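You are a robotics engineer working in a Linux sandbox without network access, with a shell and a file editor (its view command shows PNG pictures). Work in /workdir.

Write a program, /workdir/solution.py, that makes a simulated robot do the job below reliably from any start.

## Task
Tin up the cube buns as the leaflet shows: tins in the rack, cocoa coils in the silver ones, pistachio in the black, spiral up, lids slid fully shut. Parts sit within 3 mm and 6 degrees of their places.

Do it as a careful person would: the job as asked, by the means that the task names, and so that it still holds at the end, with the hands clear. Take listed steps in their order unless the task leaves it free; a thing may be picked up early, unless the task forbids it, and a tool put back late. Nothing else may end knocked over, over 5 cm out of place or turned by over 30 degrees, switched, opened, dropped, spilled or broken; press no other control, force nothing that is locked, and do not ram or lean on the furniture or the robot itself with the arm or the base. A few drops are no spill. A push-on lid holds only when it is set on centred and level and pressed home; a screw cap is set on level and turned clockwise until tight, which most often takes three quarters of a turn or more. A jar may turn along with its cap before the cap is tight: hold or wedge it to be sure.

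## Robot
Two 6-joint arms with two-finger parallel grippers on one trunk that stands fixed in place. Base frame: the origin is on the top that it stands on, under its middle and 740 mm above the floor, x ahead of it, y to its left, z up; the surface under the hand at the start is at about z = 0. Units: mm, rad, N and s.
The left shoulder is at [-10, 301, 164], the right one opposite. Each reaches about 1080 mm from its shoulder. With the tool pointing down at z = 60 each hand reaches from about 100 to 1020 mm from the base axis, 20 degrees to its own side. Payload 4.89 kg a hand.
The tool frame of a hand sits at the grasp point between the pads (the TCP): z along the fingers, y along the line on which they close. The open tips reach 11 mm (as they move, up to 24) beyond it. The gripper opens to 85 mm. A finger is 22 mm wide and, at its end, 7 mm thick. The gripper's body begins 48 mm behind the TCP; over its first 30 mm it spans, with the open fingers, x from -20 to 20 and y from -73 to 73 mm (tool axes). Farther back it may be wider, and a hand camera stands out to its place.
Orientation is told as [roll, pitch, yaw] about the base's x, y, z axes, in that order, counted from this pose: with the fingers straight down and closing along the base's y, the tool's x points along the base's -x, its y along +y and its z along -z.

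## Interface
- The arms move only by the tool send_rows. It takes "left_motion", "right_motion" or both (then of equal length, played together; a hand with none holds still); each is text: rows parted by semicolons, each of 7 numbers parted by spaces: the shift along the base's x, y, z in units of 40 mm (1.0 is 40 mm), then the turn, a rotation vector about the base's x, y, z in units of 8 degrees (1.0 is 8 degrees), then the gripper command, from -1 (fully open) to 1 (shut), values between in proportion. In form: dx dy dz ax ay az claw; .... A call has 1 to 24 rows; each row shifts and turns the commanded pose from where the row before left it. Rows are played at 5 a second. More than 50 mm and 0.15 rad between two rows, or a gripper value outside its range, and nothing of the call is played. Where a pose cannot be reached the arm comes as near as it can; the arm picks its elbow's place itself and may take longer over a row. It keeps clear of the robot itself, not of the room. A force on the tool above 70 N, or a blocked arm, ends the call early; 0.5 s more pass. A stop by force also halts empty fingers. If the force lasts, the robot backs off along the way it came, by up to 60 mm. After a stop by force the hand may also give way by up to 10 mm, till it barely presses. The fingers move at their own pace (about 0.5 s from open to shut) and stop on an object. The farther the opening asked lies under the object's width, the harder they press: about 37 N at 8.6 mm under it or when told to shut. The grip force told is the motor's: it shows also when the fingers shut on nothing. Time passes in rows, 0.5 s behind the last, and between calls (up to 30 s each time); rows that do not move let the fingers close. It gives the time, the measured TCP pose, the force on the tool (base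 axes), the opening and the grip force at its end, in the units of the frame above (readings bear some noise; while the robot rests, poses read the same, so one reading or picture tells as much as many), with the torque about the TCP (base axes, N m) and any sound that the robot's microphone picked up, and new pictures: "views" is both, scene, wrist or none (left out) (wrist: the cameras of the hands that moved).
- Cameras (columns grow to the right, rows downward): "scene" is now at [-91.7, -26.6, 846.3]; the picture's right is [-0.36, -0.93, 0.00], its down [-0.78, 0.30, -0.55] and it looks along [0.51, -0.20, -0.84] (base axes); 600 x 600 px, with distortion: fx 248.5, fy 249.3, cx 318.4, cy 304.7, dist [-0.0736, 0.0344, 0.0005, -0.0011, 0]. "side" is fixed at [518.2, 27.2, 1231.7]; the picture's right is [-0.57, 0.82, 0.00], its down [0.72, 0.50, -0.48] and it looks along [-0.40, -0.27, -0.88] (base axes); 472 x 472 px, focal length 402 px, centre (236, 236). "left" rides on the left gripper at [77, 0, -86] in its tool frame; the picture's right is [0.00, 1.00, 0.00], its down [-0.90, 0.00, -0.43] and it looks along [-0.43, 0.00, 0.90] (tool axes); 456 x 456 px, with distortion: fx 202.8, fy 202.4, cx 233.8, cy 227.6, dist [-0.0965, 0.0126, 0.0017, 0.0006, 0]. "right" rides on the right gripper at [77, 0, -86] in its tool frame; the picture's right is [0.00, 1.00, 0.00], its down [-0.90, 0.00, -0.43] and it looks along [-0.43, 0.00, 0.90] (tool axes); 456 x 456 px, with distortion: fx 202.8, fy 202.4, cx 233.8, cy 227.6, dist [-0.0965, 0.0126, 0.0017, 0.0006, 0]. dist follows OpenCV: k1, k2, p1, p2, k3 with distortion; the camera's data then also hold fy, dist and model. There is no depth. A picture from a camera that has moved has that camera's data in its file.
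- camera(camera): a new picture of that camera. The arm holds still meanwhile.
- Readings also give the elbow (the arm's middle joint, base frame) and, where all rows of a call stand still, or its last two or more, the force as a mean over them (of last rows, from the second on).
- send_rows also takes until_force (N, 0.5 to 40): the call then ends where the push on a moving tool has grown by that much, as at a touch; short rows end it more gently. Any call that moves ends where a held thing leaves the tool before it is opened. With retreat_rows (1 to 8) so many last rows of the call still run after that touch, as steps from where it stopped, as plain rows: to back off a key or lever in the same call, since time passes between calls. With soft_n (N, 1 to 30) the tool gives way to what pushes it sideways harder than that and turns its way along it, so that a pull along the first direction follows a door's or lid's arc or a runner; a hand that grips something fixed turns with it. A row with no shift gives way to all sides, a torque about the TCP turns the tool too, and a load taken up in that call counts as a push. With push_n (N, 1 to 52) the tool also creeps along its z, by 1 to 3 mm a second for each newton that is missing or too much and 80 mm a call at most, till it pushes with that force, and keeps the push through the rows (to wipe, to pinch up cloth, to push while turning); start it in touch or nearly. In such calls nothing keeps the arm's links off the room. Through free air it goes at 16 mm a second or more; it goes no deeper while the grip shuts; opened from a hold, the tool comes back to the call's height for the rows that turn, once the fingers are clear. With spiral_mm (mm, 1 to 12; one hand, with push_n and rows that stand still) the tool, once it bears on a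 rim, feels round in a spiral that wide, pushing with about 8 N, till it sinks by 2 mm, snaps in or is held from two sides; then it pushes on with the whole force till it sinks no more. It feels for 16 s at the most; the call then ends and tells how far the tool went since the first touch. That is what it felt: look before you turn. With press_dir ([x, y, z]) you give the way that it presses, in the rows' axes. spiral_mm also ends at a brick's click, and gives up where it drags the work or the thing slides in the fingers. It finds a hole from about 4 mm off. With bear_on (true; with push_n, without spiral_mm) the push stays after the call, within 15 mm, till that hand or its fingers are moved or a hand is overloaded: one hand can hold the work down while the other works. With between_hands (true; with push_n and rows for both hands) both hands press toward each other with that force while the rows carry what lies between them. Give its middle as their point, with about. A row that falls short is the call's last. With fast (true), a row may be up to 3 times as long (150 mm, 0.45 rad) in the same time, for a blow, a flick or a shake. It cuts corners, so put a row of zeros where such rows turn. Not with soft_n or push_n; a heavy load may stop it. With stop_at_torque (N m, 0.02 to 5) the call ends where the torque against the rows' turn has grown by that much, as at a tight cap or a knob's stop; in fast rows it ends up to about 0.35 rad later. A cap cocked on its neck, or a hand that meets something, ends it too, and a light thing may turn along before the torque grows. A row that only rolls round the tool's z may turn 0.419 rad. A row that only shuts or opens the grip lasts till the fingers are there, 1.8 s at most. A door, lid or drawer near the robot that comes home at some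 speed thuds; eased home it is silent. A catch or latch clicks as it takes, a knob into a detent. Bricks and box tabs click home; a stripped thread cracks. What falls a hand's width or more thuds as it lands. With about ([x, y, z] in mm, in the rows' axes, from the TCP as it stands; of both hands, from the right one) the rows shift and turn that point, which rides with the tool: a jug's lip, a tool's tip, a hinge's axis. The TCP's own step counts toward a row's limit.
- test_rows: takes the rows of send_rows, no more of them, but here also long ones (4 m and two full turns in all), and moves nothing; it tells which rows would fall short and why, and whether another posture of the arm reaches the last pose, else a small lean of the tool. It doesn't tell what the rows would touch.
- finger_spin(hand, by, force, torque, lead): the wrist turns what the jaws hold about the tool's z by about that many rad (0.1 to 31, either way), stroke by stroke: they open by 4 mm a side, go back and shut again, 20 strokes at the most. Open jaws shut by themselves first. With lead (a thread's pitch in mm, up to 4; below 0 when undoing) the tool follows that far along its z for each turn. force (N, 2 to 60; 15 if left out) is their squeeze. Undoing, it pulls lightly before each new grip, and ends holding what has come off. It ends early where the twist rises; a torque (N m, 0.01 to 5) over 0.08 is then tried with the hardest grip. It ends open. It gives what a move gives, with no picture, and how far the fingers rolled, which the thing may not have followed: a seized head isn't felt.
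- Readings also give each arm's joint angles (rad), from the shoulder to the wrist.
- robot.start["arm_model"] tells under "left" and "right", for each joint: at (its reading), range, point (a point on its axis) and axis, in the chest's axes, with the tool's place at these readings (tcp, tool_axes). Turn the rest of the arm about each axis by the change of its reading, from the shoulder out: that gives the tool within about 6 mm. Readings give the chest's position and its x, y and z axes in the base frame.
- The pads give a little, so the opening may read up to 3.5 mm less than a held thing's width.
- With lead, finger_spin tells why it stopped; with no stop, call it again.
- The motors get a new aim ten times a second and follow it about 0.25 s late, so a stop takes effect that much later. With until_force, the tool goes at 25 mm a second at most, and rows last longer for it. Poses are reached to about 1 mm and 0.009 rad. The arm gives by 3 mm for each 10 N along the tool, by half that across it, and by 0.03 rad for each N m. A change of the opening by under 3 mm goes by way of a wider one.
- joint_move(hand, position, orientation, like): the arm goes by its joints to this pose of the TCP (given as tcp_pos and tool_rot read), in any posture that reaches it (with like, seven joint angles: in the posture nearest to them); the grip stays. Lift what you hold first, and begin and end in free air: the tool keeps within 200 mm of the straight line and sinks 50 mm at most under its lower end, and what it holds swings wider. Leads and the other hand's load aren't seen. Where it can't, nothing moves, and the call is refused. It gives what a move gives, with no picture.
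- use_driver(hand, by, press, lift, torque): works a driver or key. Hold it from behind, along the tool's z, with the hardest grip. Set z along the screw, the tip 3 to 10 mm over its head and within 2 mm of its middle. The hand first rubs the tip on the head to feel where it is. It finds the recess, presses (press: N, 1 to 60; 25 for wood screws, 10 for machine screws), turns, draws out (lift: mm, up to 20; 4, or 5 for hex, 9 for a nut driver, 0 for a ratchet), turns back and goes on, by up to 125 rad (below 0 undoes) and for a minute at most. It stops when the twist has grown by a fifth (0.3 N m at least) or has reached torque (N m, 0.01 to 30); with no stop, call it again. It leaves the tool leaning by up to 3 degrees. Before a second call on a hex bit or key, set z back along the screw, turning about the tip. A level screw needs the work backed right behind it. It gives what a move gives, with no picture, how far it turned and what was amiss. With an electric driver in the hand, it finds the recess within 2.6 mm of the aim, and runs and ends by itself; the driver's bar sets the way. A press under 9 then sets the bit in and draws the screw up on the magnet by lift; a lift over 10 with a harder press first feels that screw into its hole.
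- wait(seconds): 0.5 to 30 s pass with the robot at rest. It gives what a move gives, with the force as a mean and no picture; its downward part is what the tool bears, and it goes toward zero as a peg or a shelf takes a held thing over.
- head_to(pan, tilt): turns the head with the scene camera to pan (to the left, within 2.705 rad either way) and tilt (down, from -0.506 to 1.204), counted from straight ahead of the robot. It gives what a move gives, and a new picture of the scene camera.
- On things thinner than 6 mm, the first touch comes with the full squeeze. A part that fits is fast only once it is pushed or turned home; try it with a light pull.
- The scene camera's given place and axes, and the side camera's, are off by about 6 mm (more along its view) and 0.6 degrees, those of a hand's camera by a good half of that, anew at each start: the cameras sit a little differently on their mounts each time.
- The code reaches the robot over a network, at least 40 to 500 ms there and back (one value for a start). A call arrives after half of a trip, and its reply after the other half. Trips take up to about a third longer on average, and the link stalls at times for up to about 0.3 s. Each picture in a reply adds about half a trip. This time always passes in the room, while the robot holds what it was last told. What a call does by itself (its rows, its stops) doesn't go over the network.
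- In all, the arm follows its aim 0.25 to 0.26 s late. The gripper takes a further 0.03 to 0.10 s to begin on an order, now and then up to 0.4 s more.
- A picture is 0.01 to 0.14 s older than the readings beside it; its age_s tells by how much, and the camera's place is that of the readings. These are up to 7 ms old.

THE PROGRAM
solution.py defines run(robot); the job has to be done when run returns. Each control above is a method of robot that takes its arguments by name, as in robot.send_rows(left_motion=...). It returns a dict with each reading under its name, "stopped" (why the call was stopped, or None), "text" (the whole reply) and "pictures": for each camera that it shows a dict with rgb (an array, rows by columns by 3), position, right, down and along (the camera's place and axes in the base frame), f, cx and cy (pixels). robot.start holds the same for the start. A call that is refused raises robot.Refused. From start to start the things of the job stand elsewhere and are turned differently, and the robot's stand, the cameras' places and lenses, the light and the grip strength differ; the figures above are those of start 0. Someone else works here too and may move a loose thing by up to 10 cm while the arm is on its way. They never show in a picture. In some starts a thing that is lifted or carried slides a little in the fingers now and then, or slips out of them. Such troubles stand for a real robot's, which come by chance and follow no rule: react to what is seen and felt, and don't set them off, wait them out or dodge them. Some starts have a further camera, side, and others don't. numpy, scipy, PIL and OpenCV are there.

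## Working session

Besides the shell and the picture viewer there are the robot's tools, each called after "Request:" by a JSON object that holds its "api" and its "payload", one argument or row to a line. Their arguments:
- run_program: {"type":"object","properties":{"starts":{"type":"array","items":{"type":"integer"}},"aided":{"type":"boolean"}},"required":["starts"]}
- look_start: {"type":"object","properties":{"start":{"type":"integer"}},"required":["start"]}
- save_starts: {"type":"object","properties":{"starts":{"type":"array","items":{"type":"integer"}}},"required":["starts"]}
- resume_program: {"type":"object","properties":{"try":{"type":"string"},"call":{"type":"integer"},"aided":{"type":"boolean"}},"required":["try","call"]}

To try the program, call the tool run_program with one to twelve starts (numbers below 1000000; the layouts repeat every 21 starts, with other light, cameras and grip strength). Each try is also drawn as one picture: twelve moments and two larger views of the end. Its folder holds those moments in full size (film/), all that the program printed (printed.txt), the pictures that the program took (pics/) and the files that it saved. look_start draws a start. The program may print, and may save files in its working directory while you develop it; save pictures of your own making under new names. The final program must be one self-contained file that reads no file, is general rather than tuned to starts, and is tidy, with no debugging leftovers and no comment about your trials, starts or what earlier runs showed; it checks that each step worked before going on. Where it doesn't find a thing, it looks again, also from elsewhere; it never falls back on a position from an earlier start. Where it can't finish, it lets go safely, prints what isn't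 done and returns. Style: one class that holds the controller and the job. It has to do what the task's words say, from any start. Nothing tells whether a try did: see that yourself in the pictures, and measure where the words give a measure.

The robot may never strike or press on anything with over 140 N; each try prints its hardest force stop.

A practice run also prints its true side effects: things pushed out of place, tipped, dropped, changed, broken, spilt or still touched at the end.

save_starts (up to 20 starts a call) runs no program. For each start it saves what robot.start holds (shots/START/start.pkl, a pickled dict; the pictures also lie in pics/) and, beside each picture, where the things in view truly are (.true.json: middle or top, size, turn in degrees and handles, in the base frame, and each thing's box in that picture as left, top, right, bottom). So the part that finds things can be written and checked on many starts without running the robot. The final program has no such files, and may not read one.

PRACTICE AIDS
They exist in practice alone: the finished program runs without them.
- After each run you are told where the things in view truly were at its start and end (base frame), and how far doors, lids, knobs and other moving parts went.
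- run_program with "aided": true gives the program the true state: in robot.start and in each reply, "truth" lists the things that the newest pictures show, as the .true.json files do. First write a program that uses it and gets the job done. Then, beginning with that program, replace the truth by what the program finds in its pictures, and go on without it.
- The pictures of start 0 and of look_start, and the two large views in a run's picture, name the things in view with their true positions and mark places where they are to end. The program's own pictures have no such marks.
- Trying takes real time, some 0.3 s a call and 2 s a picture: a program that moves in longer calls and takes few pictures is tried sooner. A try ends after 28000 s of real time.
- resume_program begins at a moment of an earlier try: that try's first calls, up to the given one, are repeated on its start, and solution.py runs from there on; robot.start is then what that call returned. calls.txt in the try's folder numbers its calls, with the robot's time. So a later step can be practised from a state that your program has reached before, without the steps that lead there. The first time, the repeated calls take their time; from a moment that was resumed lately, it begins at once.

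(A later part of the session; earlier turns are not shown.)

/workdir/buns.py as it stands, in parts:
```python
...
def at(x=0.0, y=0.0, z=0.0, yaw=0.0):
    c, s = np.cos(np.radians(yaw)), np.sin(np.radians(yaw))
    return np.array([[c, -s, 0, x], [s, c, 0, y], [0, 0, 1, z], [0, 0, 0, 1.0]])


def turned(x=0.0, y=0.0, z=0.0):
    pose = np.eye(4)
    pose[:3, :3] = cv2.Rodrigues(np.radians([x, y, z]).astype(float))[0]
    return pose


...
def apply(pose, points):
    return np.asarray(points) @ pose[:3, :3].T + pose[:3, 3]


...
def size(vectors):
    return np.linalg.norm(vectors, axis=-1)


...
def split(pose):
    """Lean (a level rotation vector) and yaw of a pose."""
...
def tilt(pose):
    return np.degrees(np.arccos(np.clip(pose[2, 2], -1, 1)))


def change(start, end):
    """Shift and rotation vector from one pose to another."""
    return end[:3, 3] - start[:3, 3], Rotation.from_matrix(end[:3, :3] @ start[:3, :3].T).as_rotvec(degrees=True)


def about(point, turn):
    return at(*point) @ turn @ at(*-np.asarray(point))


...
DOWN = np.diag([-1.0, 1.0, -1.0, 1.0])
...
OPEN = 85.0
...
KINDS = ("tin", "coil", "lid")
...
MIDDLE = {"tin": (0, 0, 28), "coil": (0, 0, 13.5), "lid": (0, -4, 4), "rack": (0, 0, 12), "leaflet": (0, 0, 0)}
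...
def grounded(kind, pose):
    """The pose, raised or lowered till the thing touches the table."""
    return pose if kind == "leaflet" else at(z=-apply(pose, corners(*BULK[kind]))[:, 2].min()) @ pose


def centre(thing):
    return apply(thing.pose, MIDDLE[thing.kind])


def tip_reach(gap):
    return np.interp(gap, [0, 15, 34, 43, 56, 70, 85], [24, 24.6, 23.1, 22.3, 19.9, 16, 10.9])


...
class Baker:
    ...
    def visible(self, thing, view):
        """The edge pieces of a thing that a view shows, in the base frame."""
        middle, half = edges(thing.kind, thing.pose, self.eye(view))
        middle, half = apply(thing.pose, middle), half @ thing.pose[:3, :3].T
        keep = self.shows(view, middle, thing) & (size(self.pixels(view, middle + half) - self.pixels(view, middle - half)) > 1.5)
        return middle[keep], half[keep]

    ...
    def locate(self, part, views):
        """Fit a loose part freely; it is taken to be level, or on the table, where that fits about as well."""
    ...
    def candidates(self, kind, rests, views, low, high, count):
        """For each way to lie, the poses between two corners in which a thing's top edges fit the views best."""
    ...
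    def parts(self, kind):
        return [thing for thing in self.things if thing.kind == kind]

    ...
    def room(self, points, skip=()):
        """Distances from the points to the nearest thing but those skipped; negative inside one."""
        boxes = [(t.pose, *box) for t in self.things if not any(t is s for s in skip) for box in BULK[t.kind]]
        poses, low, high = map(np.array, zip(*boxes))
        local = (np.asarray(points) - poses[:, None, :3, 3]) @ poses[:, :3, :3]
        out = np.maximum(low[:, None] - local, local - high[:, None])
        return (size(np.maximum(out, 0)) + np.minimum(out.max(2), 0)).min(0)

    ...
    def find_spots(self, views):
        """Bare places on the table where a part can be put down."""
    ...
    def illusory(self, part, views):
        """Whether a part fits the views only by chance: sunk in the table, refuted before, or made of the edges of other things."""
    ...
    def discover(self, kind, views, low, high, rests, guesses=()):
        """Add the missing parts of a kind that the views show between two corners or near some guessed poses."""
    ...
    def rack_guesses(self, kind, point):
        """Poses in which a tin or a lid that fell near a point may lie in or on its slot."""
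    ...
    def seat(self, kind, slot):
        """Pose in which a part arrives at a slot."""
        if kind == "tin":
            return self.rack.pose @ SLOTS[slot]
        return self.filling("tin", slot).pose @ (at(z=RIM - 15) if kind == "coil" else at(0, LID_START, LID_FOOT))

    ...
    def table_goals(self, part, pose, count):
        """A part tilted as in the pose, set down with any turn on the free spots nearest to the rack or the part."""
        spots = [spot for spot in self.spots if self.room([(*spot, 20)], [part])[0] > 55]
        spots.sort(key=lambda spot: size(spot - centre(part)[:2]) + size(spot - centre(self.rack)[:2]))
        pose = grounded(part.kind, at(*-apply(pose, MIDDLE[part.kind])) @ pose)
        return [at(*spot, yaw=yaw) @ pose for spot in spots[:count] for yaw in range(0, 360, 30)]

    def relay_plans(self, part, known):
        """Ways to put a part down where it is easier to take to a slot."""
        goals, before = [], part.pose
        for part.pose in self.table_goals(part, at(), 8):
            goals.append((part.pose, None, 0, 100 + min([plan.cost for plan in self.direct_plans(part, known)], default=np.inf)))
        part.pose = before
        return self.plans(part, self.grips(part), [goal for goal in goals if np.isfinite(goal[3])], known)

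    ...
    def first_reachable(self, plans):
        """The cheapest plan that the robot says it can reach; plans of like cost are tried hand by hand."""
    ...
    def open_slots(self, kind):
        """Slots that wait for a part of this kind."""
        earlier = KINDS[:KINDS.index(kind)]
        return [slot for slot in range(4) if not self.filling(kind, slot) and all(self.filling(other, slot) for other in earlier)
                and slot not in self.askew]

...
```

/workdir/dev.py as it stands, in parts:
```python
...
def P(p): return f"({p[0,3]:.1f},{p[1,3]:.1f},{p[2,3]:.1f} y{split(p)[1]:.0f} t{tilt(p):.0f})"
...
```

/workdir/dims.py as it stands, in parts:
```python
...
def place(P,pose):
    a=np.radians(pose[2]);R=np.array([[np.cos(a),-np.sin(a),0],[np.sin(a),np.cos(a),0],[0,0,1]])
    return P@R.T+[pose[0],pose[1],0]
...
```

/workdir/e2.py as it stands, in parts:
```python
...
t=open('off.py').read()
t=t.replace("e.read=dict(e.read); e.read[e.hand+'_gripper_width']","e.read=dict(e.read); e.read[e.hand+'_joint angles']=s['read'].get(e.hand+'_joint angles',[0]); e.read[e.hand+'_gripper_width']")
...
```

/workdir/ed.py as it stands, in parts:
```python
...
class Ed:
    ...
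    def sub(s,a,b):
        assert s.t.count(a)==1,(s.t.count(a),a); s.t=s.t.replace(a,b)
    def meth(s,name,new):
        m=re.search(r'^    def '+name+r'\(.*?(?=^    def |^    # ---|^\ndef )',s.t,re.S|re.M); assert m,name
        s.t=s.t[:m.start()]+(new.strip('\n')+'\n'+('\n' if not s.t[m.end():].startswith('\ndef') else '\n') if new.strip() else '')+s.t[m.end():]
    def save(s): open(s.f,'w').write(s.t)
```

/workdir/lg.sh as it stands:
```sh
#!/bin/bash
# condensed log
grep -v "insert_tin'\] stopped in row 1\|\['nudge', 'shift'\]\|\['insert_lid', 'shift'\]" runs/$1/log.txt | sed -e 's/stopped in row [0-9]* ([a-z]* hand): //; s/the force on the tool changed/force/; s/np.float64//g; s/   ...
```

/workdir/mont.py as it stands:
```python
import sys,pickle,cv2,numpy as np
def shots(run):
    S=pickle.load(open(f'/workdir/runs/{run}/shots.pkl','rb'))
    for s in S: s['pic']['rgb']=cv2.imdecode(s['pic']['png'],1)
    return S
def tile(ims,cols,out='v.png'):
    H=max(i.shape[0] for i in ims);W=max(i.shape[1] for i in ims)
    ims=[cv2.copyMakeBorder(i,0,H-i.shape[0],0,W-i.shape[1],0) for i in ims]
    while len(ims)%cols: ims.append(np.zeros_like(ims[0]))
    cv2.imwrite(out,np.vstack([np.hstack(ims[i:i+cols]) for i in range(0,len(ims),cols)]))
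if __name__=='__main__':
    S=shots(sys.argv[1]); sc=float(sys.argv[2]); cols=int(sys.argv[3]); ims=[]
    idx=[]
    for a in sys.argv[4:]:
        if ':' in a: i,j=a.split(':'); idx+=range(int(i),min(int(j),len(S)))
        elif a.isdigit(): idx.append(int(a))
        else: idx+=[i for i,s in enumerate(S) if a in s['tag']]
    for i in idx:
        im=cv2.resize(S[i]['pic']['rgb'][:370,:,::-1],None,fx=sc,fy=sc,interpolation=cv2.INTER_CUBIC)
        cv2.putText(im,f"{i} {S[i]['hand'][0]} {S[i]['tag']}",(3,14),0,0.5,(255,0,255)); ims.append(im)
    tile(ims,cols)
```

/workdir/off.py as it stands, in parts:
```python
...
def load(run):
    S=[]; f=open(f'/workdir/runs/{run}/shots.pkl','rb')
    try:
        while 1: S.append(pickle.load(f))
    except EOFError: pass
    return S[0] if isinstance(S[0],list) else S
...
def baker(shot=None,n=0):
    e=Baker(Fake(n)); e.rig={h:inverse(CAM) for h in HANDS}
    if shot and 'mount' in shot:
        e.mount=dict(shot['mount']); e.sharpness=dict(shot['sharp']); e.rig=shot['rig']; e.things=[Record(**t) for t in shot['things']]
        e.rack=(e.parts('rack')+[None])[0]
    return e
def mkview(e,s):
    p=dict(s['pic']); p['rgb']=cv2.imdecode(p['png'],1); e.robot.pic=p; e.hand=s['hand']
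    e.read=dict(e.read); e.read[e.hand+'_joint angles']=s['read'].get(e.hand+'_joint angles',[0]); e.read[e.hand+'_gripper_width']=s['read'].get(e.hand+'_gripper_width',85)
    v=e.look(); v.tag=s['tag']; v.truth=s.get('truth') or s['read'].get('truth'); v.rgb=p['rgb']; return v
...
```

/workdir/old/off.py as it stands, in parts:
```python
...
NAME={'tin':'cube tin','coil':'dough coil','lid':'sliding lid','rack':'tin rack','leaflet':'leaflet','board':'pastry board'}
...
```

View /workdir/v.png

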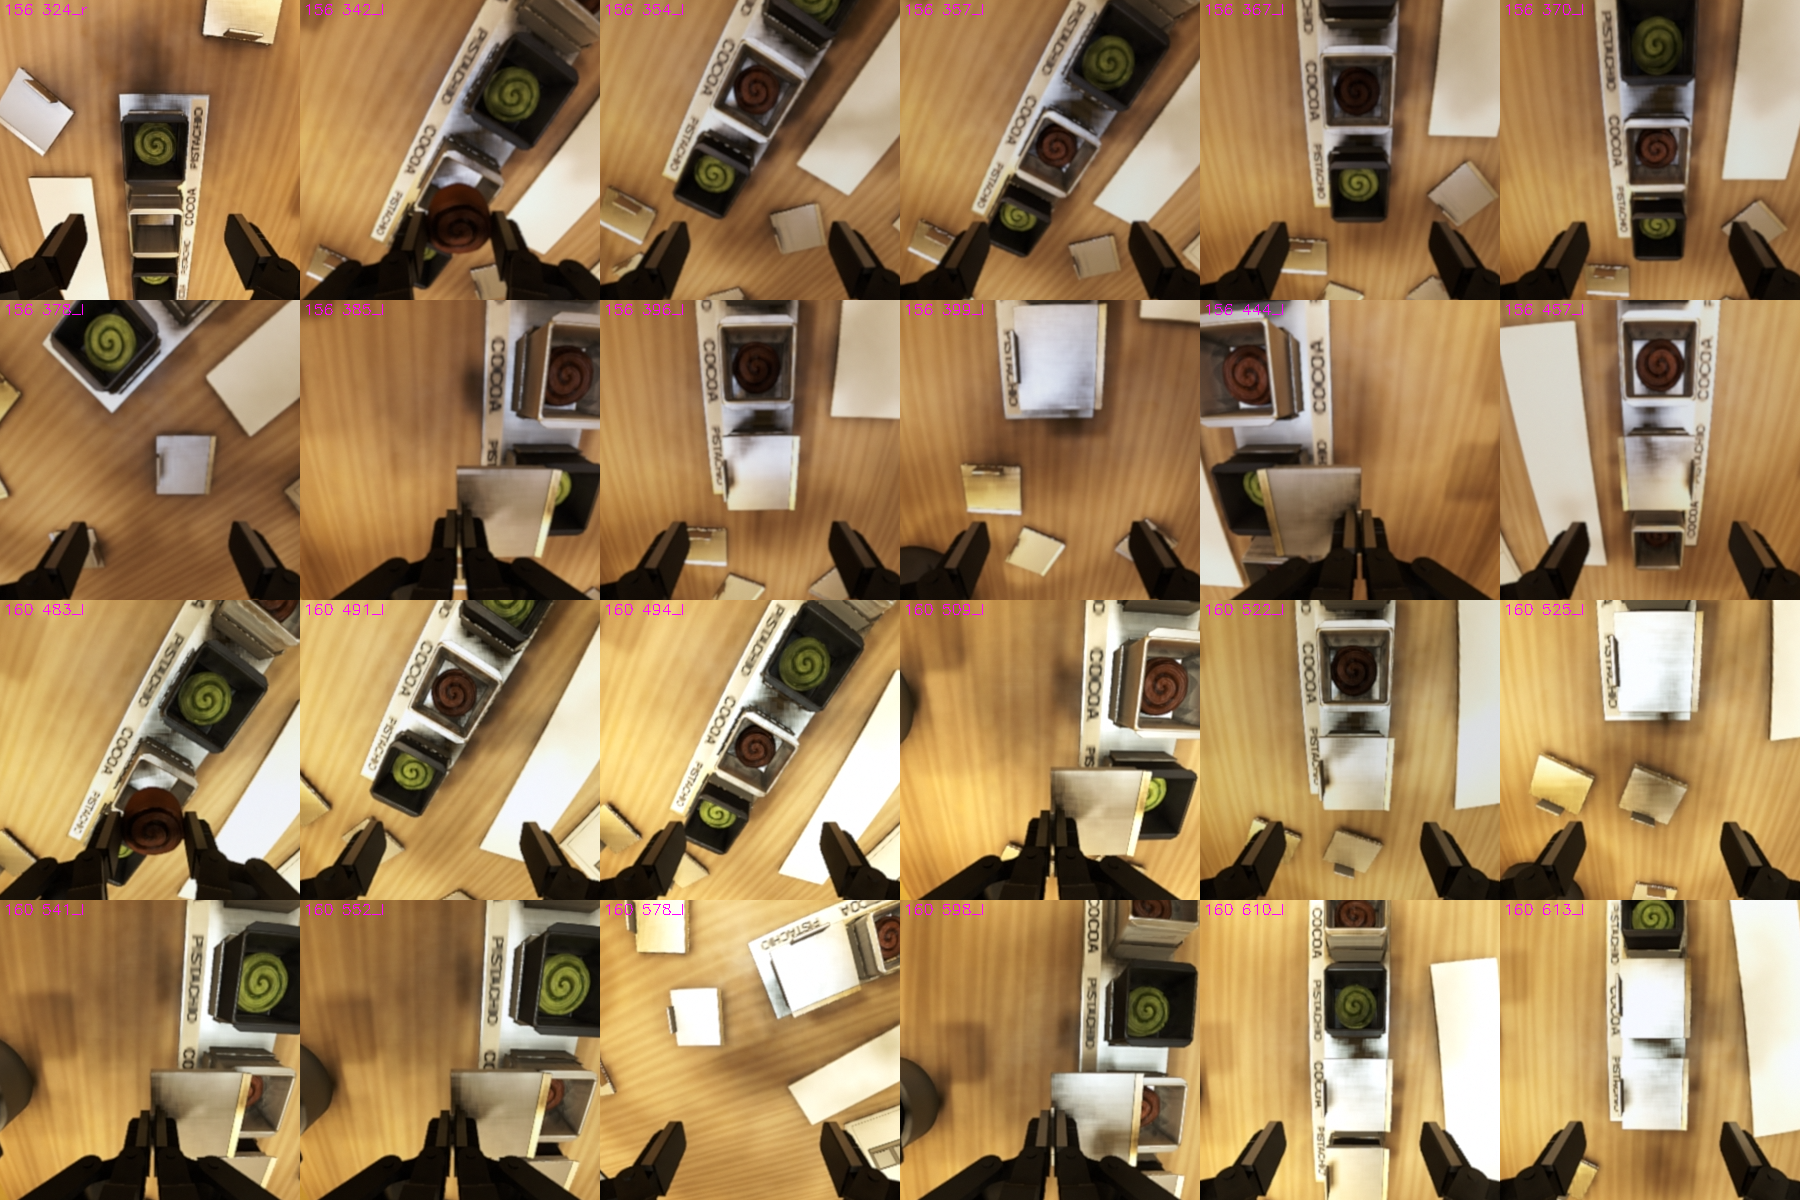

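```bash
cd /workdir; for s in 85 141 142 143; do echo "=== $s"; ./lg.sh 027_start$s 150 | awk '/CHAOS drop lid/{f=1} f' | grep -v "discover lid \[\]\|hold q\|inspect \|stop \[\|verify" | head -24; done
```

```text
=== 85
639 #100 CHAOS drop lid path [202.6 2.7 142.1]
639 #100 BACK OUT holding False the held thing left the tool
641 #100 SEEK lid [202.6 2.7 142.2]
651 #104 discover lid ['(225.6,-2.9,32.9 y-83 t89) sNone q0.78 l0.4 ERR[ 1. 0.6 -1.8] tilt90'] 
651 #104 truth [([264.0, -82.0, 67.0], 0), ([212.0, -5.0, 35.0], 90), ([263.0, 185.0, 67.0], 0)]
685 #104 PLAN lid (271.2,-328.5,0.0 y-64 t0) -> 1 left lean 0/0 w 3 cost 56 
733 #109 NO PLAN lid
733 #109 SEEK lid [253.1 51.6 12. ]
744 #113 discover lid ['(223.8,-3.1,35.1 y-84 t90) sNone q0.77 l0.0 ERR[-0.8 0.6 0.1] tilt90'] 
744 #113 truth [([264.0, -82.0, 67.0], 0), ([263.0, 97.0, 67.0], 0), ([212.0, -5.0, 35.0], 90), ([263.0, 185.0, 67.0], 0)]
744 #113 NO PLAN lid
744 #113 SEEK lid [253.1 51.6 12. ]
861 #131 discover lid ['(404.4,572.2,0.0 y93 t0) sNone q0.62 l0.2 ERR[141.4 387.2 -54.3] tilt0'] 
861 #131 truth [([264.0, -82.0, 67.0], 0), ([263.0, 97.0, 67.0], 0), ([212.0, -5.0, 35.0], 90), ([263.0, 185.0, 67.0], 0)]
884 #131 PLAN lid (404.4,572.2,0.0 y93 t0) -> 2 left lean 0/0 w 3 cost 27 
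898 #133 BACK OUT holding False the fingers did not close on the part
901 #133 SEEK lid [434.5 573.2 33.6]
999 #151 discover lid ['(405.0,572.1,0.0 y92 t0) sNone q0.66 l0.2 ERR[142. 387.1 -54.3] tilt0'] 
999 #151 truth []
1021 #151 PLAN lid (405.0,572.1,0.0 y92 t0) -> 2 left lean 15/15 w 3 cost 42 
1036 #153 BACK OUT holding False the fingers did not close on the part
1039 #153 SEEK lid [433.6 577.2 35.8]
1049 #157 discover lid ['(402.9,601.1,22.8 y-95 t158) sNone q0.64 l0.0 ERR[144.6 415.9 -56. ] tilt0'] 
1049 #157 truth []
=== 141
729 #124 CHAOS drop lid near [205. -22.2 139.2]
729 #124 BACK OUT holding False the held thing left the tool
731 #124 SEEK lid [205. -22.2 139.2]
739 #128 discover lid ['(222.1,-22.1,30.8 y-90 t90) sNone q0.78 l0.6 ERR[ 0.4 0.7 -4.2] tilt90'] 
739 #128 truth [([226.0, -195.0, 13.0], 0), ([209.0, -23.0, 35.0], 90)]
739 #128 PLAN lid (225.9,-195.1,0.0 y-12 t0) -> 3 right lean 15/15 w 3 cost 29 
785 #132 BACK OUT holding True the lid does not slide on
800 #132 SEEK lid [ 223.5 -225.6 88. ]
810 #136 discover lid ['(225.2,-194.4,0.0 y-12 t0) sNone q0.92 l0.7 ERR[ 0.2 -0.4 -0.3] tilt0'] 
810 #136 truth [([225.0, -194.0, 13.0], 0), ([224.0, -312.0, 13.0], 0)]
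810 #136 PLAN lid (225.2,-194.4,0.0 y-12 t0) -> 1 right lean 15/15 w 3 cost 32 
859 #141 PLAN lid (224.4,-312.2,0.0 y6 t0) -> 2 right lean 30/30 w 3 cost 48 
894 #145 BACK OUT holding True the lid does not slide on
910 #145 SEEK lid [ 234. -341.7 88.2]
918 #149 discover lid ['(223.8,-311.7,0.0 y6 t0) sNone q0.98 l0.7 ERR[ 0.8 0.3 -0.3] tilt0'] 
918 #149 truth [([223.0, -312.0, 13.0], 0)]
918 #149 PLAN lid (223.8,-311.7,0.0 y6 t0) -> 2 right lean 30/30 w 3 cost 58 
964 #153 BACK OUT holding True the lid does not slide on
984 #153 SEEK lid [ 233.9 -339.1 96.7]
999 #157 discover lid ['(221.1,-310.8,0.0 y5 t0) sNone q0.90 l0.7 ERR[ 0.1 -0.8 -0.3] tilt0'] 
999 #157 truth [([221.0, -310.0, 13.0], 0)]
999 #157 PLAN lid (221.1,-310.8,0.0 y5 t0) -> 3 right lean 15/15 w 3 cost 86 
1044 #161 BACK OUT holding True the lid does not slide on
1065 #161 SEEK lid [ 227.8 -341.5 88.6]
=== 142
652 #100 CHAOS drop lid near [222.8 -4.4 139.3]
652 #100 BACK OUT holding False the held thing left the tool
655 #100 SEEK lid [222.8 -4.4 139.3]
664 #104 discover lid ['(219.1,-2.9,38.9 y-96 t94) sNone q0.72 l-0.1 ERR[-2.5 0.2 5.1] tilt98'] 
664 #104 truth [([281.0, -88.0, 67.0], 0), ([209.0, -2.0, 33.0], 98), ([276.0, 86.0, 67.0], 0), ([274.0, 177.0, 67.0], 0)]
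664 #104 NO PLAN lid
664 #104 SEEK lid [267. 43.4 12. ]
687 #108 discover lid ['(222.7,-2.9,34.6 y-95 t96) sNone q0.75 l-0.1 ERR[1.1 0.2 0.2] tilt98'] 
687 #108 truth [([281.0, -88.0, 67.0], 0), ([209.0, -2.0, 33.0], 98), ([276.0, 86.0, 67.0], 0), ([274.0, 177.0, 67.0], 0)]
687 #108 NO PLAN lid
687 #108 SEEK lid [267. 43.4 12. ]
780 #119 discover lid ['(410.2,551.4,6.6 y180 t0) sNone q0.68 l0.2 ERR[136.2 374.4 -47.7] tilt0'] 
780 #119 truth [([281.0, -88.0, 67.0], 0), ([209.0, -2.0, 33.0], 98), ([276.0, 86.0, 67.0], 0), ([274.0, 177.0, 67.0], 0)]
802 #119 PLAN lid (410.2,551.4,6.6 y180 t0) -> 2 left lean 0/0 w 3 cost 36 
809 #121 INSPECT FAILED 0.45 0.32 (404.6,550.0,-3.7 y179 t0) [ -5.6 -1.4 -10.2] ERR[130.6 373. -58. ] tilt0
809 #121 SEEK lid [404.6 554. 0.3]
914 #139 discover lid ['(409.5,551.0,7.1 y-180 t0) sNone q0.69 l0.2 ERR[135.5 374. -47.2] tilt0'] 
914 #139 truth []
936 #139 PLAN lid (409.5,551.0,7.1 y-180 t0) -> 2 left lean 0/0 w 3 cost 39 
942 #141 INSPECT FAILED 0.42 0.42 (406.0,550.8,15.4 y179 t12) [-3.4 -0.2 8.3] ERR[134.7 374. -39.1] tilt0
942 #141 SEEK lid [406.9 554.9 19.3]
997 #152 discover lid ['(176.3,-595.9,19.1 y-116 t165) sNone q0.66 l0.0 ERR[-102.8 -510.5 -60.1] tilt0'] 
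997 #152 truth []
1020 #152 PLAN lid (176.3,-595.9,19.1 y-116 t165) -> (210.5,-461.7,31.8 y42 t62) right lean 42/63 w 70 cost 116 
=== 143
698 #124 CHAOS drop lid near [ 205.6 -110.8 140.2]
698 #124 BACK OUT holding False the held thing left the tool
700 #124 SEEK lid [ 205.6 -110.8 140.2]
708 #128 discover lid ['(168.5,-110.0,18.4 y-96 t157) sNone q0.89 l0.0 ERR[ 1.4 -0.2 1.7] tilt165'] 
708 #128 truth [([172.0, -110.0, 5.0], 165), ([239.0, -237.0, 13.0], 0)]
708 #128 PLAN lid (498.9,-367.1,0.0 y-107 t0) -> 3 left lean 0/0 w 3 cost 15 
756 #133 PLAN lid (239.5,-237.4,0.0 y-18 t0) -> 2 left lean 0/0 w 3 cost 17 
841 #138 PLAN lid (82.2,-281.3,0.0 y171 t0) -> 0 left lean 0/0 w 70 cost 135 
878 #143 NO PLAN lid
878 #143 SEEK lid [268.5 21.6 12. ]
889 #147 discover lid ['(167.5,-109.5,18.1 y-98 t158) sNone q0.73 l0.0 ERR[0.2 0.2 1.3] tilt165'] 
889 #147 truth [([279.0, 154.0, 67.0], 0), ([279.0, -110.0, 67.0], 0), ([172.0, -110.0, 5.0], 165), ([279.0, -22.0, 67.0], 0)]
889 #147 NO PLAN lid
889 #147 SEEK lid [268.9 22.1 12. ]
1001 #165 discover lid ['(409.3,550.7,7.1 y-180 t0) sNone q0.67 l0.2 ERR[130.3 396.7 -47.2] tilt0'] 
1001 #165 truth [([279.0, 154.0, 67.0], 0), ([279.0, -110.0, 67.0], 0), ([172.0, -110.0, 5.0], 165), ([279.0, -22.0, 67.0], 0)]
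1022 #165 PLAN lid (409.3,550.7,7.1 y-180 t0) -> 1 left lean 0/0 w 3 cost 36 
1030 #167 INSPECT FAILED 0.35 0.35 (409.3,552.2,2.5 y177 t12) [ 0. 1.5 -4.6] ERR[132.7 396.9 -52.1] tilt0
1030 #167 SEEK lid [410.3 555.8 6.8]
1039 #171 discover lid ['(404.7,595.8,38.5 y-13 t176) sNone q0.70 l0.0 ERR[125.1 442.5 -41.1] tilt0'] 
1039 #171 truth []
1039 #171 PLAN lid (404.7,595.8,38.5 y-13 t176) -> (394.8,290.2,32.8 y-87 t78) left lean 42/63 w 70 cost 102 
1058 #173 INSPECT FAILED 0.55 0.55 (402.1,596.2,37.6 y-27 t173) [-2.6 0.4 -0.9] ERR[122.2 443.6 -42. ] tilt0
1058 #173 SEEK lid [397.8 596.6 33.9]
```

```bash
cd /workdir; ./lg.sh 027_start95 170 | awk '/CHAOS drop tin/{f=1} f' | head -50; cat t39.py; cat ed.py
```

```text
176 #30 CHAOS drop tin near [267.3 189.7 131.9]
176 #30 BACK OUT holding False the held thing left the tool
178 #30 SEEK tin [267.3 189.7 131.9]
189 #34 discover tin [] 
189 #34 discover tin ['(262.0,35.1,26.9 y91 t0) s0 q0.76 l-0.1 ERR[ 8. -141.9 3.9] tilt46'] 
189 #34 truth [([254.0, 177.0, 51.0], 46), ([139.0, 165.0, 28.0], 0)]
189 #34 PLAN tin (262.0,35.1,26.9 y91 t0) -> 0 right lean 0/0 w 56 cost 15 
221 #36 INSPECT FAILED 0.40 0.27 (262.8,39.0,21.3 y89 t6) [ 0.8 3.9 -5.6] ERR[ 7.3 -140.7 -1.9] tilt46
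221 #36 SEEK tin [261.3 36.3 49.1]
232 #40 discover tin [] 
232 #40 discover tin [] 
232 #40 discover tin [] 
289 #47 discover tin [] 
329 #54 discover tin [] 
329 #54 truth [([254.0, 177.0, 51.0], 46), ([139.0, 165.0, 28.0], 0)]
329 #54 PLAN tin (138.9,164.4,0.0 y154 t0) -> 3 left lean 15/15 w 56 cost 29 
342 #56 inspect 0.90 0.91 (139.1,164.5,0.0 y154 t0) [0.2 0.1 0. ] ERR[ 0.1 -0.5 0. ] tilt0
355 #57 hold q0.86 [-0.7 -1. -2.2] [-0.1 -0.2 0.1] w 56.2 rack q0.87 [0. 0.] ERR[ 0.2 -0.8 1.2] tilt1 
369 #59 verify tin True q-1.00 [0.2 0.4 0. ] [ 0. 0. -0.2] rack q0.83 [-0.1 -0.7] ERR[-0.6 -0.8 0. ] tilt0
369 #59 PLAN tin (72.1,286.9,0.0 y68 t0) -> 2 left lean 30/30 w 56 cost 61 
376 #61 inspect 1.02 0.98 (71.8,286.5,0.0 y68 t0) [-0.3 -0.4 0. ] ERR[-0.2 -0.5 -0. ] tilt0
390 #62 hold q0.87 [ 2. -0. 1.3] [ 0.2 0.4 -0.1] w 55.7 rack q0.77 [-0. -0.] ERR[-0.4 -0.7 0.7] tilt0 
407 #64 verify tin True q-1.00 [ 0. -0.6 0. ] [ 0. 0. -0.] rack q0.88 [-0.3 -0.1] ERR[0.1 0.3 0. ] tilt0
407 #64 PLAN tin (184.2,477.3,0.0 y125 t0) -> 1 left lean 30/30 w 64 cost 131 
432 #66 inspect 1.01 0.96 (184.4,477.3,0.0 y125 t0) [ 0.2 -0. 0. ] ERR[ 0.4 0.3 -0. ] tilt0
447 #67 hold q0.97 [ 0.8 -0.1 -0.4] [ 0.2 -0.2 -0. ] w 63.7 rack q0.78 [ 0. -0.] ERR[-0.3 0.4 0.6] tilt0 
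461 #69 verify tin True q-1.00 [-0.9 -0.2 0. ] [ 0. 0. -0.3] rack q0.66 [-0.1 0.3] ERR[-0.6 -0.4 0. ] tilt0
461 #69 NO PLAN tin
461 #69 SEEK tin [254.1 49.5 12. ]
473 #73 discover tin [] 
473 #73 discover tin [] 
473 #73 discover tin [] 
527 #80 discover tin [] 
572 #87 discover tin [] 
572 #87 truth [([263.0, 5.0, 31.0], 0), ([263.0, 95.0, 31.0], 0), ([252.0, 187.0, 51.0], 54), ([266.0, -82.0, 31.0], 0)]
572 #87 NO PLAN tin
572 #87 SEEK tin [254.1 49.5 12. ]
592 #91 discover tin [] 
592 #91 discover tin [] 
592 #91 discover tin [] 
646 #98 discover tin [] 
689 #105 discover tin [] 
689 #105 truth [([263.0, 5.0, 31.0], 0), ([263.0, 95.0, 31.0], 0), ([252.0, 187.0, 51.0], 54), ([266.0, -82.0, 31.0], 0)]
689 #105 NO PLAN tin
689 #105 SEEK tin [254.1 49.5 12. ]
708 #109 discover tin [] 
708 #109 discover tin [] 
708 #109 discover tin [] 
762 #116 discover tin [] 
805 #123 discover tin [] 
from off import *
D=pickle.load(open('seeks.pkl','rb')); seen=set()
for run,n,kind,pt,g in D:
    e=baker(g[-1])
    R=[t for s in g for t in s['truth'] if 'rack' in t['name']]
    for t in {tuple(t['centre']):t for s in g[-1:] for t in s['truth'] if NAME[kind] in t['name']}.values():
        l=apply(inverse(e.rack.pose),t['centre'])
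        key=(run,kind,tuple((np.array(t['centre'])/6).round()))
        if key in seen or t['tilt']<8 or abs(l[0])>230 or abs(l[1])>95: continue
        seen.add(key); k=int(np.argmin([abs(l[0]-s[0,3]) for s in SLOTS]))
        print(run,n,kind,'slot',k,'rel',(l-SLOTS[k][:3,3]).round(),'tilt',t['tilt'],'tin' if e.filling('tin',k) else '', {k:v for k,v in t.items() if k in('size','turn')})
import re
class Ed:
    def __init__(s,f='/workdir/buns.py'): s.f=f; s.t=open(f).read()
    def sub(s,a,b):
        assert s.t.count(a)==1,(s.t.count(a),a); s.t=s.t.replace(a,b)
    def meth(s,name,new):
        m=re.search(r'^    def '+name+r'\(.*?(?=^    def |^    # ---|^\ndef )',s.t,re.S|re.M); assert m,name
        s.t=s.t[:m.start()]+(new.strip('\n')+'\n'+('\n' if not s.t[m.end():].startswith('\ndef') else '\n') if new.strip() else '')+s.t[m.end():]
    def save(s): open(s.f,'w').write(s.t)
```

```bash
cd /workdir; python off.py 027_start95 1.3 3 30 31 32 69 70 71 plain; cat mkseek.py; cat t40.py
```

```text
from off import *
import re
D=[]
for run in sorted(sum([glob.glob(f'runs/{a}_*') for a in sys.argv[1:]],[])):
    S=load(run[5:]); L=open(run+'/log.txt').read()
    for m in re.finditer(r'#(\d+) SEEK (\w+) \[(.*?)\]',L):
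        n=int(m.group(1)); g=[]
        while n<len(S) and S[n]['tag']=='seek' and len(g)<4: g.append(S[n]); n+=1
        if g: D.append((run[5:],int(m.group(1)),m.group(2),np.array(m.group(3).split(),float),g))
pickle.dump(D,open('seeks.pkl','wb')); print(len(D))
from off import *
D=pickle.load(open('seeks.pkl','rb')); OFF={'tin':28,'coil':13.7,'lid':12.7}
cases=[('020_start8',124),('021_start6',183),('021_start6',194),('024_start85',83),('024_start88',47),('024_start88',72),('024_start88',90),('024_start88',107),('024_start91',92),('024_start95',36),('024_start95',49),('024_start95',61),('024_start95',78),('024_start95',223),('024_start95',246)]
for run,n,kind,pt,g in D:
    if (run,n) not in cases: continue
    e=baker(g[-1]); V=[]
    for s in g:
        v=mkview(e,s)
        if all(size(change(v.tool,o.tool)[0])>10 for o in V): V.append(v)
    T=list({tuple(t['centre']):t for s in g for t in s['truth'] if NAME[kind] in t['name'] and all(size(centre(p)-t['centre'])>12 for p in e.parts(kind)) and (abs(t['centre'][:2]-pt[:2])<220).all()}.values())
    R=[]; t0=time.time()
    Y=np.arange(0,360,7.5)
    if kind=='tin': rests=[(at(z=z)@grounded(kind,about(MIDDLE[kind],turn)),Y) for z in (3,) for turn in (turned(x=35),turned(y=35),turned(x=90),turned(y=86))]
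    else: rests=[(at(z=1)@grounded(kind,about(MIDDLE[kind],turn)),Y) for a in (25,45,65) for turn in (turned(x=a),turned(x=-a),turned(y=a),turned(y=-a))]
    C=e.candidates(kind,rests,V,pt[:2]-150,pt[:2]+150,4)
    nC=len(C)
    if kind=='tin':
        for slot in e.open_slots(kind):
            if size(e.seat(kind,slot)[:2,3]-pt[:2])<110:
                C+=[e.seat(kind,slot)@at(z=z,yaw=side)@turned(y=lean)@at(z=-28,yaw=spin) for side in range(0,360,90) for spin in (0,90) for z,lean in ((39,35),(30,88))]
    for i,pose in enumerate(C):
        p=Record(kind=kind,pose=pose,slot=None,sort=None); q=e.locate(p,V); N=sum(len(e.visible(p,v)[0]) for v in V)
        near=[t for t in T if size(apply(p.pose,(0,0,OFF[kind]))-t['centre'])<8]
        ok=0 if not near else 2 if abs(near[0]['tilt']-tilt(p.pose))<12 else 1
        R.append((ok,q,(q-.5)*N,tilt(p.pose),'C' if i<nC else 'G','ill' if q>.55 and e.illusory(p,V) else ''))
    f=lambda k,src='CG':'%.2f/%3.0f/t%-3.0f%s %-3s'%max([r[1:] for r in R if r[0]==k and r[4] in src],key=lambda r:r[1]) if any(r[0]==k and r[4] in src for r in R) else '-'.ljust(18)
    print(run[9:],n,len(V),kind,'true t',[t['tilt'] for t in T],'\tright',f(2,'C'),f(2,'G'),'turned',f(1),'false',f(0),round(time.time()-t0))
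```

View /workdir/v.png

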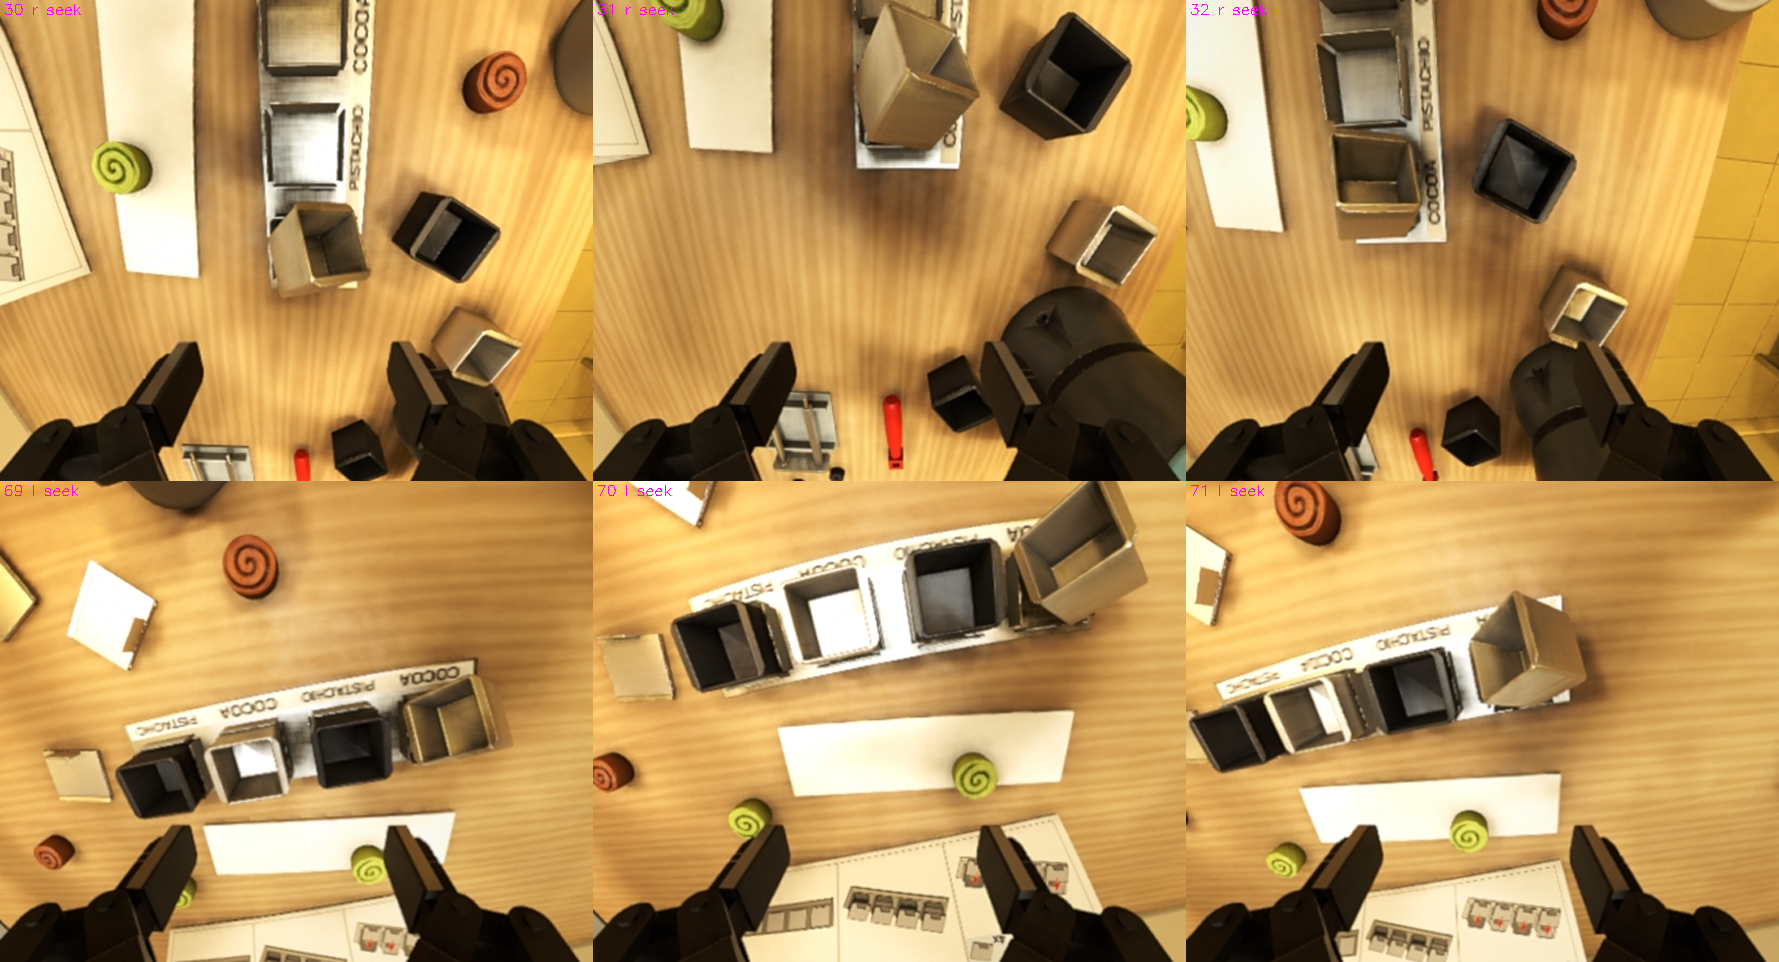

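```bash
cd /workdir; python mkseek.py 027; cat > t47.py <<'E'
from off import *
D=pickle.load(open('seeks.pkl','rb')); OFF={'tin':28,'coil':13.7,'lid':12.7}
for run,n,kind,pt,g in D:
    if run!='027_start95' or kind!='tin': continue
    e=baker(g[-1]); V=[]
    for s in g:
        v=mkview(e,s)
        if all(size(change(v.tool,o.tool)[0])>10 for o in V): V.append(v)
    T=list({tuple(t['centre']):t for s in g for t in s['truth'] if NAME[kind] in t['name'] and all(size(centre(p)-t['centre'])>12 for p in e.parts(kind)) and (abs(t['centre'][:2]-pt[:2])<220).all()}.values())
    R=[]; t0=time.time()
    Y=np.arange(0,360,7.5)
    rests=[(at(z=z)@grounded(kind,about(MIDDLE[kind],turn)),Y) for z in (2,) for turn in (turned(35,35),turned(35,-35))]
    C=e.candidates(kind,rests,V,pt[:2]-150,pt[:2]+150,6)
    nC=len(C)
    for slot in e.open_slots(kind):
        if size(e.seat(kind,slot)[:2,3]-pt[:2])<150:
            C+=[e.seat(kind,slot)@at(z=47,yaw=side)@at(x=8)@turned(y=50)@at(z=-28,yaw=spin) for side in range(0,360,45) for spin in (45,135)]
    for i,pose in enumerate(C):
        p=Record(kind=kind,pose=pose,slot=None,sort=None); q=e.locate(p,V); N=sum(len(e.visible(p,v)[0]) for v in V)
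        near=[t for t in T if size(apply(p.pose,(0,0,OFF[kind]))-t['centre'])<8]
        ok=0 if not near else 2 if abs(near[0]['tilt']-tilt(p.pose))<12 else 1
        R.append((ok,q,(q-.5)*N,tilt(p.pose),'C' if i<nC else 'G','ill' if q>.55 and e.illusory(p,V) else ''))
        if ok==2 and q>.6: print('   ',P(p.pose),p.pose[2,:3],q)
    f=lambda k,src='CG':'%.2f/%3.0f/t%-3.0f%s %-3s'%max([r[1:] for r in R if r[0]==k and r[4] in src],key=lambda r:r[1]) if any(r[0]==k and r[4] in src for r in R) else '-'.ljust(18)
    print(run[9:],n,len(V),kind,'true t',[t['tilt'] for t in T],'\tright',f(2,'C'),f(2,'G'),'turned',f(1),'false',f(0),round(time.time()-t0))
E
python t47.py
```

```text
136
    (267.1,192.5,32.4 y-85 t46) [-0.52  0.5   0.69] 0.6870086044240278
95 30 4 tin true t [46] 	right -                  0.69/ 56/t46 G     turned -                  false 0.27/-19/t53 C     5
    (266.8,193.5,31.9 y-85 t46) [-0.52  0.49  0.7 ] 0.7342424727281777
95 36 4 tin true t [46] 	right -                  0.73/ 57/t46 G     turned -                  false 0.18/-22/t52 C     8
95 69 4 tin true t [54] 	right -                  0.49/ -2/t50 G     turned -                  false 0.36/-19/t52 C     3
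95 87 4 tin true t [54] 	right -                  0.47/ -8/t50 G     turned -                  false 0.29/-22/t50 C     4
95 105 4 tin true t [54] 	right -                  0.53/  8/t49 G     turned -                  false 0.41/-24/t42 G     4
```

```bash
cd /workdir; cat > e9.py <<'E'
from ed import Ed
e=Ed()
e.sub('''
# Fitting: the spread''','''# The ways to pinch a part that has tumbled: the point, the turn of the fingers about its z, the width there and a cost.
PINCHES = {
    "tin": [(MIDDLE["tin"], 0, 56, 0), (MIDDLE["tin"], 90, 60, 30)],
    "coil": [(MIDDLE["coil"], yaw, 42, 0) for yaw in range(0, 180, 15)],
    "lid": [(MIDDLE["lid"], 90, 70, 0), ((0, -20, 4), 90, 70, 40), ((0, 12, 4), 90, 70, 40), ((0, -26, 21), 90, 32, 30),
            (MIDDLE["lid"], 0, 63, 120)],
}

# Fitting: the spread''')
e.meth('righting_plans','''
    def pinches(self, part):
        """Ways to hold a tumbled part from above, with the fingers closing on a line that is about level."""
        pads = [(x, y, z) for x, y, z in product((-11, 0, 11), (-0.5, 0.5), range(-40, 8, 3))]
        others = [thing for thing in self.things if thing is not part]
        grips = []
        for (point, yaw, width, cost), side, lean in product(PINCHES[part.kind], (0, 180), np.arange(0, 360, 7.5)):
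            pose = at(*point, yaw + side) @ DOWN @ turned(y=lean)
            pick = part.pose @ pose
            if tilt(pick @ DOWN) < 70 and abs(pick[2, 1]) < (0.2 if part.kind == "coil" else 0.65) \\
                    and self.room(apply(pick, np.multiply(pads, (1, width + 1, 1))), others).min() > -2.5:
                grips.append(Record(pose=pose @ at(z=7 - tip_reach(width)), wide=min(OPEN, width + 18), width=width, play=6,
                                    cost=cost + 100 * abs(pick[2, 1])))
        return grips

    def righting_plans(self, part, share):
        """Ways to put a tumbled part down on a free spot, turned by a share of what sets it towards upright."""
        angle = share * (tilt(part.pose) - 15 if tilt(part.pose) < 120 else 105 if part.kind == "lid" else 90)
        plans = []
        for grip in self.pinches(part):
            pick = part.pose @ grip.pose
            axis = pick[:3, 1] * (1, 1, 0) if tilt(part.pose) > 150 else -split(part.pose)[0]
            turn = turned(*angle * axis / size(axis))
            lean = max(tilt(pick @ DOWN), tilt(turn @ pick @ DOWN))
            if lean < 0.25 * angle + 50:
                goals = self.table_goals(part, turn @ part.pose, 6)
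                plans += self.plans(part, [grip], [(goal, None, 0, lean + tilt(goal)) for goal in goals], {})
        return plans
''')
e.sub('''                    or self.first_reachable([plan for part in parts if tilt(part.pose) >= 30 for plan in self.righting_plans(part)]))
            if plan:''','''                    )
            for share in (1, 0.5, 0):
                plan = plan or self.first_reachable([plan for part in parts if tilt(part.pose) >= 30
                                                     for plan in self.righting_plans(part, share)])
            if plan:''')
e.sub('''self.relay_plans(part, known)])
                    )''','''self.relay_plans(part, known)]))''')
e.sub('''            ways = [at(), at(z=25)] + [at(z=39, yaw=side) @ turned(y=35) @ at(z=-28, yaw=spin)
                                       for side, spin in product(range(0, 360, 90), (0, 90))]
''','''            ways = [at(), at(z=25)] + [at(yaw=side + corner) @ at(x, 0, z) @ turned(y=lean) @ at(z=-28, yaw=spin + corner)
                                       for corner, x, z, lean in ((0, 0, 39, 35), (45, 8, 47, 50))
                                       for side, spin in product(range(0, 360, 90), (0, 90))]
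''')
e.save()
E
python e9.py; cat > t48.py <<'E'
from off import *
import collections
D=pickle.load(open('seeks.pkl','rb'))
cases=[('027_start85',100),('027_start85',109),('027_start140',103),('027_start141',124),('027_start142',100),('027_start143',124),('027_start95',30)]
for run,n,kind,pt,g in D:
    if (run,n) not in cases: continue
    e=baker(g[-1]); V=[]
    for s in g:
        v=mkview(e,s)
        if all(size(change(v.tool,o.tool)[0])>10 for o in V): V.append(v)
    S=load(run); e0=baker(S[29]); e.find_spots([mkview(e0,s) for s in S[:30] if s['tag']=='survey'])
    e.spots+=[centre(p)[:2] for k in KINDS for p in e0.parts(k) if abs(p.pose[2,3])<1]
    old=list(e.things); e.discover(kind,V,pt[:2]-220,pt[:2]+220,e.rests(kind,2),e.rack_guesses(kind,pt))
    for p in e.things:
        if any(p is o for o in old): continue
        print(run,n,kind,P(p.pose),'grips',len(e.pinches(p)))
        for share in (1,.5,0):
            t0=time.time(); pl=e.righting_plans(p,share); b=sorted(pl,key=lambda q:q.cost)
            seen={}
            for q in b: seen.setdefault((q.hand,q.grip.width),q)
            print('  share',share,len(pl),round(time.time()-t0,1),'s',[f"{q.hand} w{q.grip.width} c{q.cost:.0f} lean {tilt(q.pick@DOWN):.0f}/{tilt(q.place@DOWN):.0f} ->t{tilt(q.goal):.0f}" for q in seen.values()][:4])
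E
python t48.py
```

```text
027_start140 103 lid (162.9,-54.9,30.5 y-107 t94) grips 126
  share 1 29 0.9 s ['right w70 c240 lean 19/60 ->t15']
  share 0.5 1336 3.4 s ['right w70 c111 lean 12/28 ->t55', 'left w70 c155 lean 11/50 ->t55']
  share 0 3590 5.8 s ['right w70 c126 lean 3/3 ->t94', 'left w70 c155 lean 11/11 ->t94']
027_start141 124 lid (222.1,-23.0,30.7 y-89 t90) grips 134
  share 1 127 1.9 s ['right w70 c146 lean 22/53 ->t15', 'left w70 c178 lean 15/60 ->t15']
  share 0.5 1203 3.2 s ['right w70 c124 lean 22/15 ->t52', 'left w70 c177 lean 15/23 ->t52']
  share 0 1430 2.8 s ['right w70 c162 lean 22/22 ->t90', 'left w70 c193 lean 1/1 ->t90']
027_start142 100 lid (216.6,-3.3,27.0 y-95 t89) grips 134
  share 1 178 3.4 s ['right w70 c125 lean 14/60 ->t15', 'left w70 c150 lean 14/60 ->t15']
  share 0.5 2371 6.7 s ['right w70 c88 lean 14/23 ->t52', 'left w70 c113 lean 14/23 ->t52']
  share 0 3581 7.0 s ['right w70 c109 lean 7/7 ->t89', 'left w70 c133 lean 7/7 ->t89']
027_start143 124 lid (168.5,-110.0,16.7 y-95 t159) grips 124
  share 1 95 0.9 s ['right w70 c217 lean 43/62 ->t96']
  share 0.5 2287 4.7 s ['left w70 c165 lean 2/51 ->t107', 'right w70 c194 lean 9/43 ->t107']
  share 0 4078 6.9 s ['left w70 c165 lean 2/2 ->t159', 'right w70 c189 lean 2/2 ->t159']
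027_start85 100 lid (225.6,-2.9,32.9 y-83 t89) grips 134
  share 1 0 0.8 s []
  share 0.5 0 0.9 s []
  share 0 0 0.8 s []
027_start85 109 lid (223.8,-3.1,35.1 y-84 t90) grips 134
  share 1 39 1.2 s ['left w32 c159 lean 8/68 ->t15', 'right w32 c183 lean 8/68 ->t15']
  share 0.5 431 1.7 s ['left w32 c158 lean 15/22 ->t53', 'right w32 c183 lean 8/30 ->t53']
  share 0 0 1.8 s []
027_start95 30 tin (267.1,192.5,32.4 y-85 t46) grips 70
  share 1 465 1.1 s ['right w56 c144 lean 31/36 ->t15', 'left w56 c181 lean 46/15 ->t15']
  share 0.5 452 1.1 s ['right w56 c155 lean 34/36 ->t31', 'left w56 c196 lean 46/31 ->t31']
  share 0 429 1.4 s ['right w56 c169 lean 34/34 ->t46', 'left w56 c212 lean 46/46 ->t46']
```

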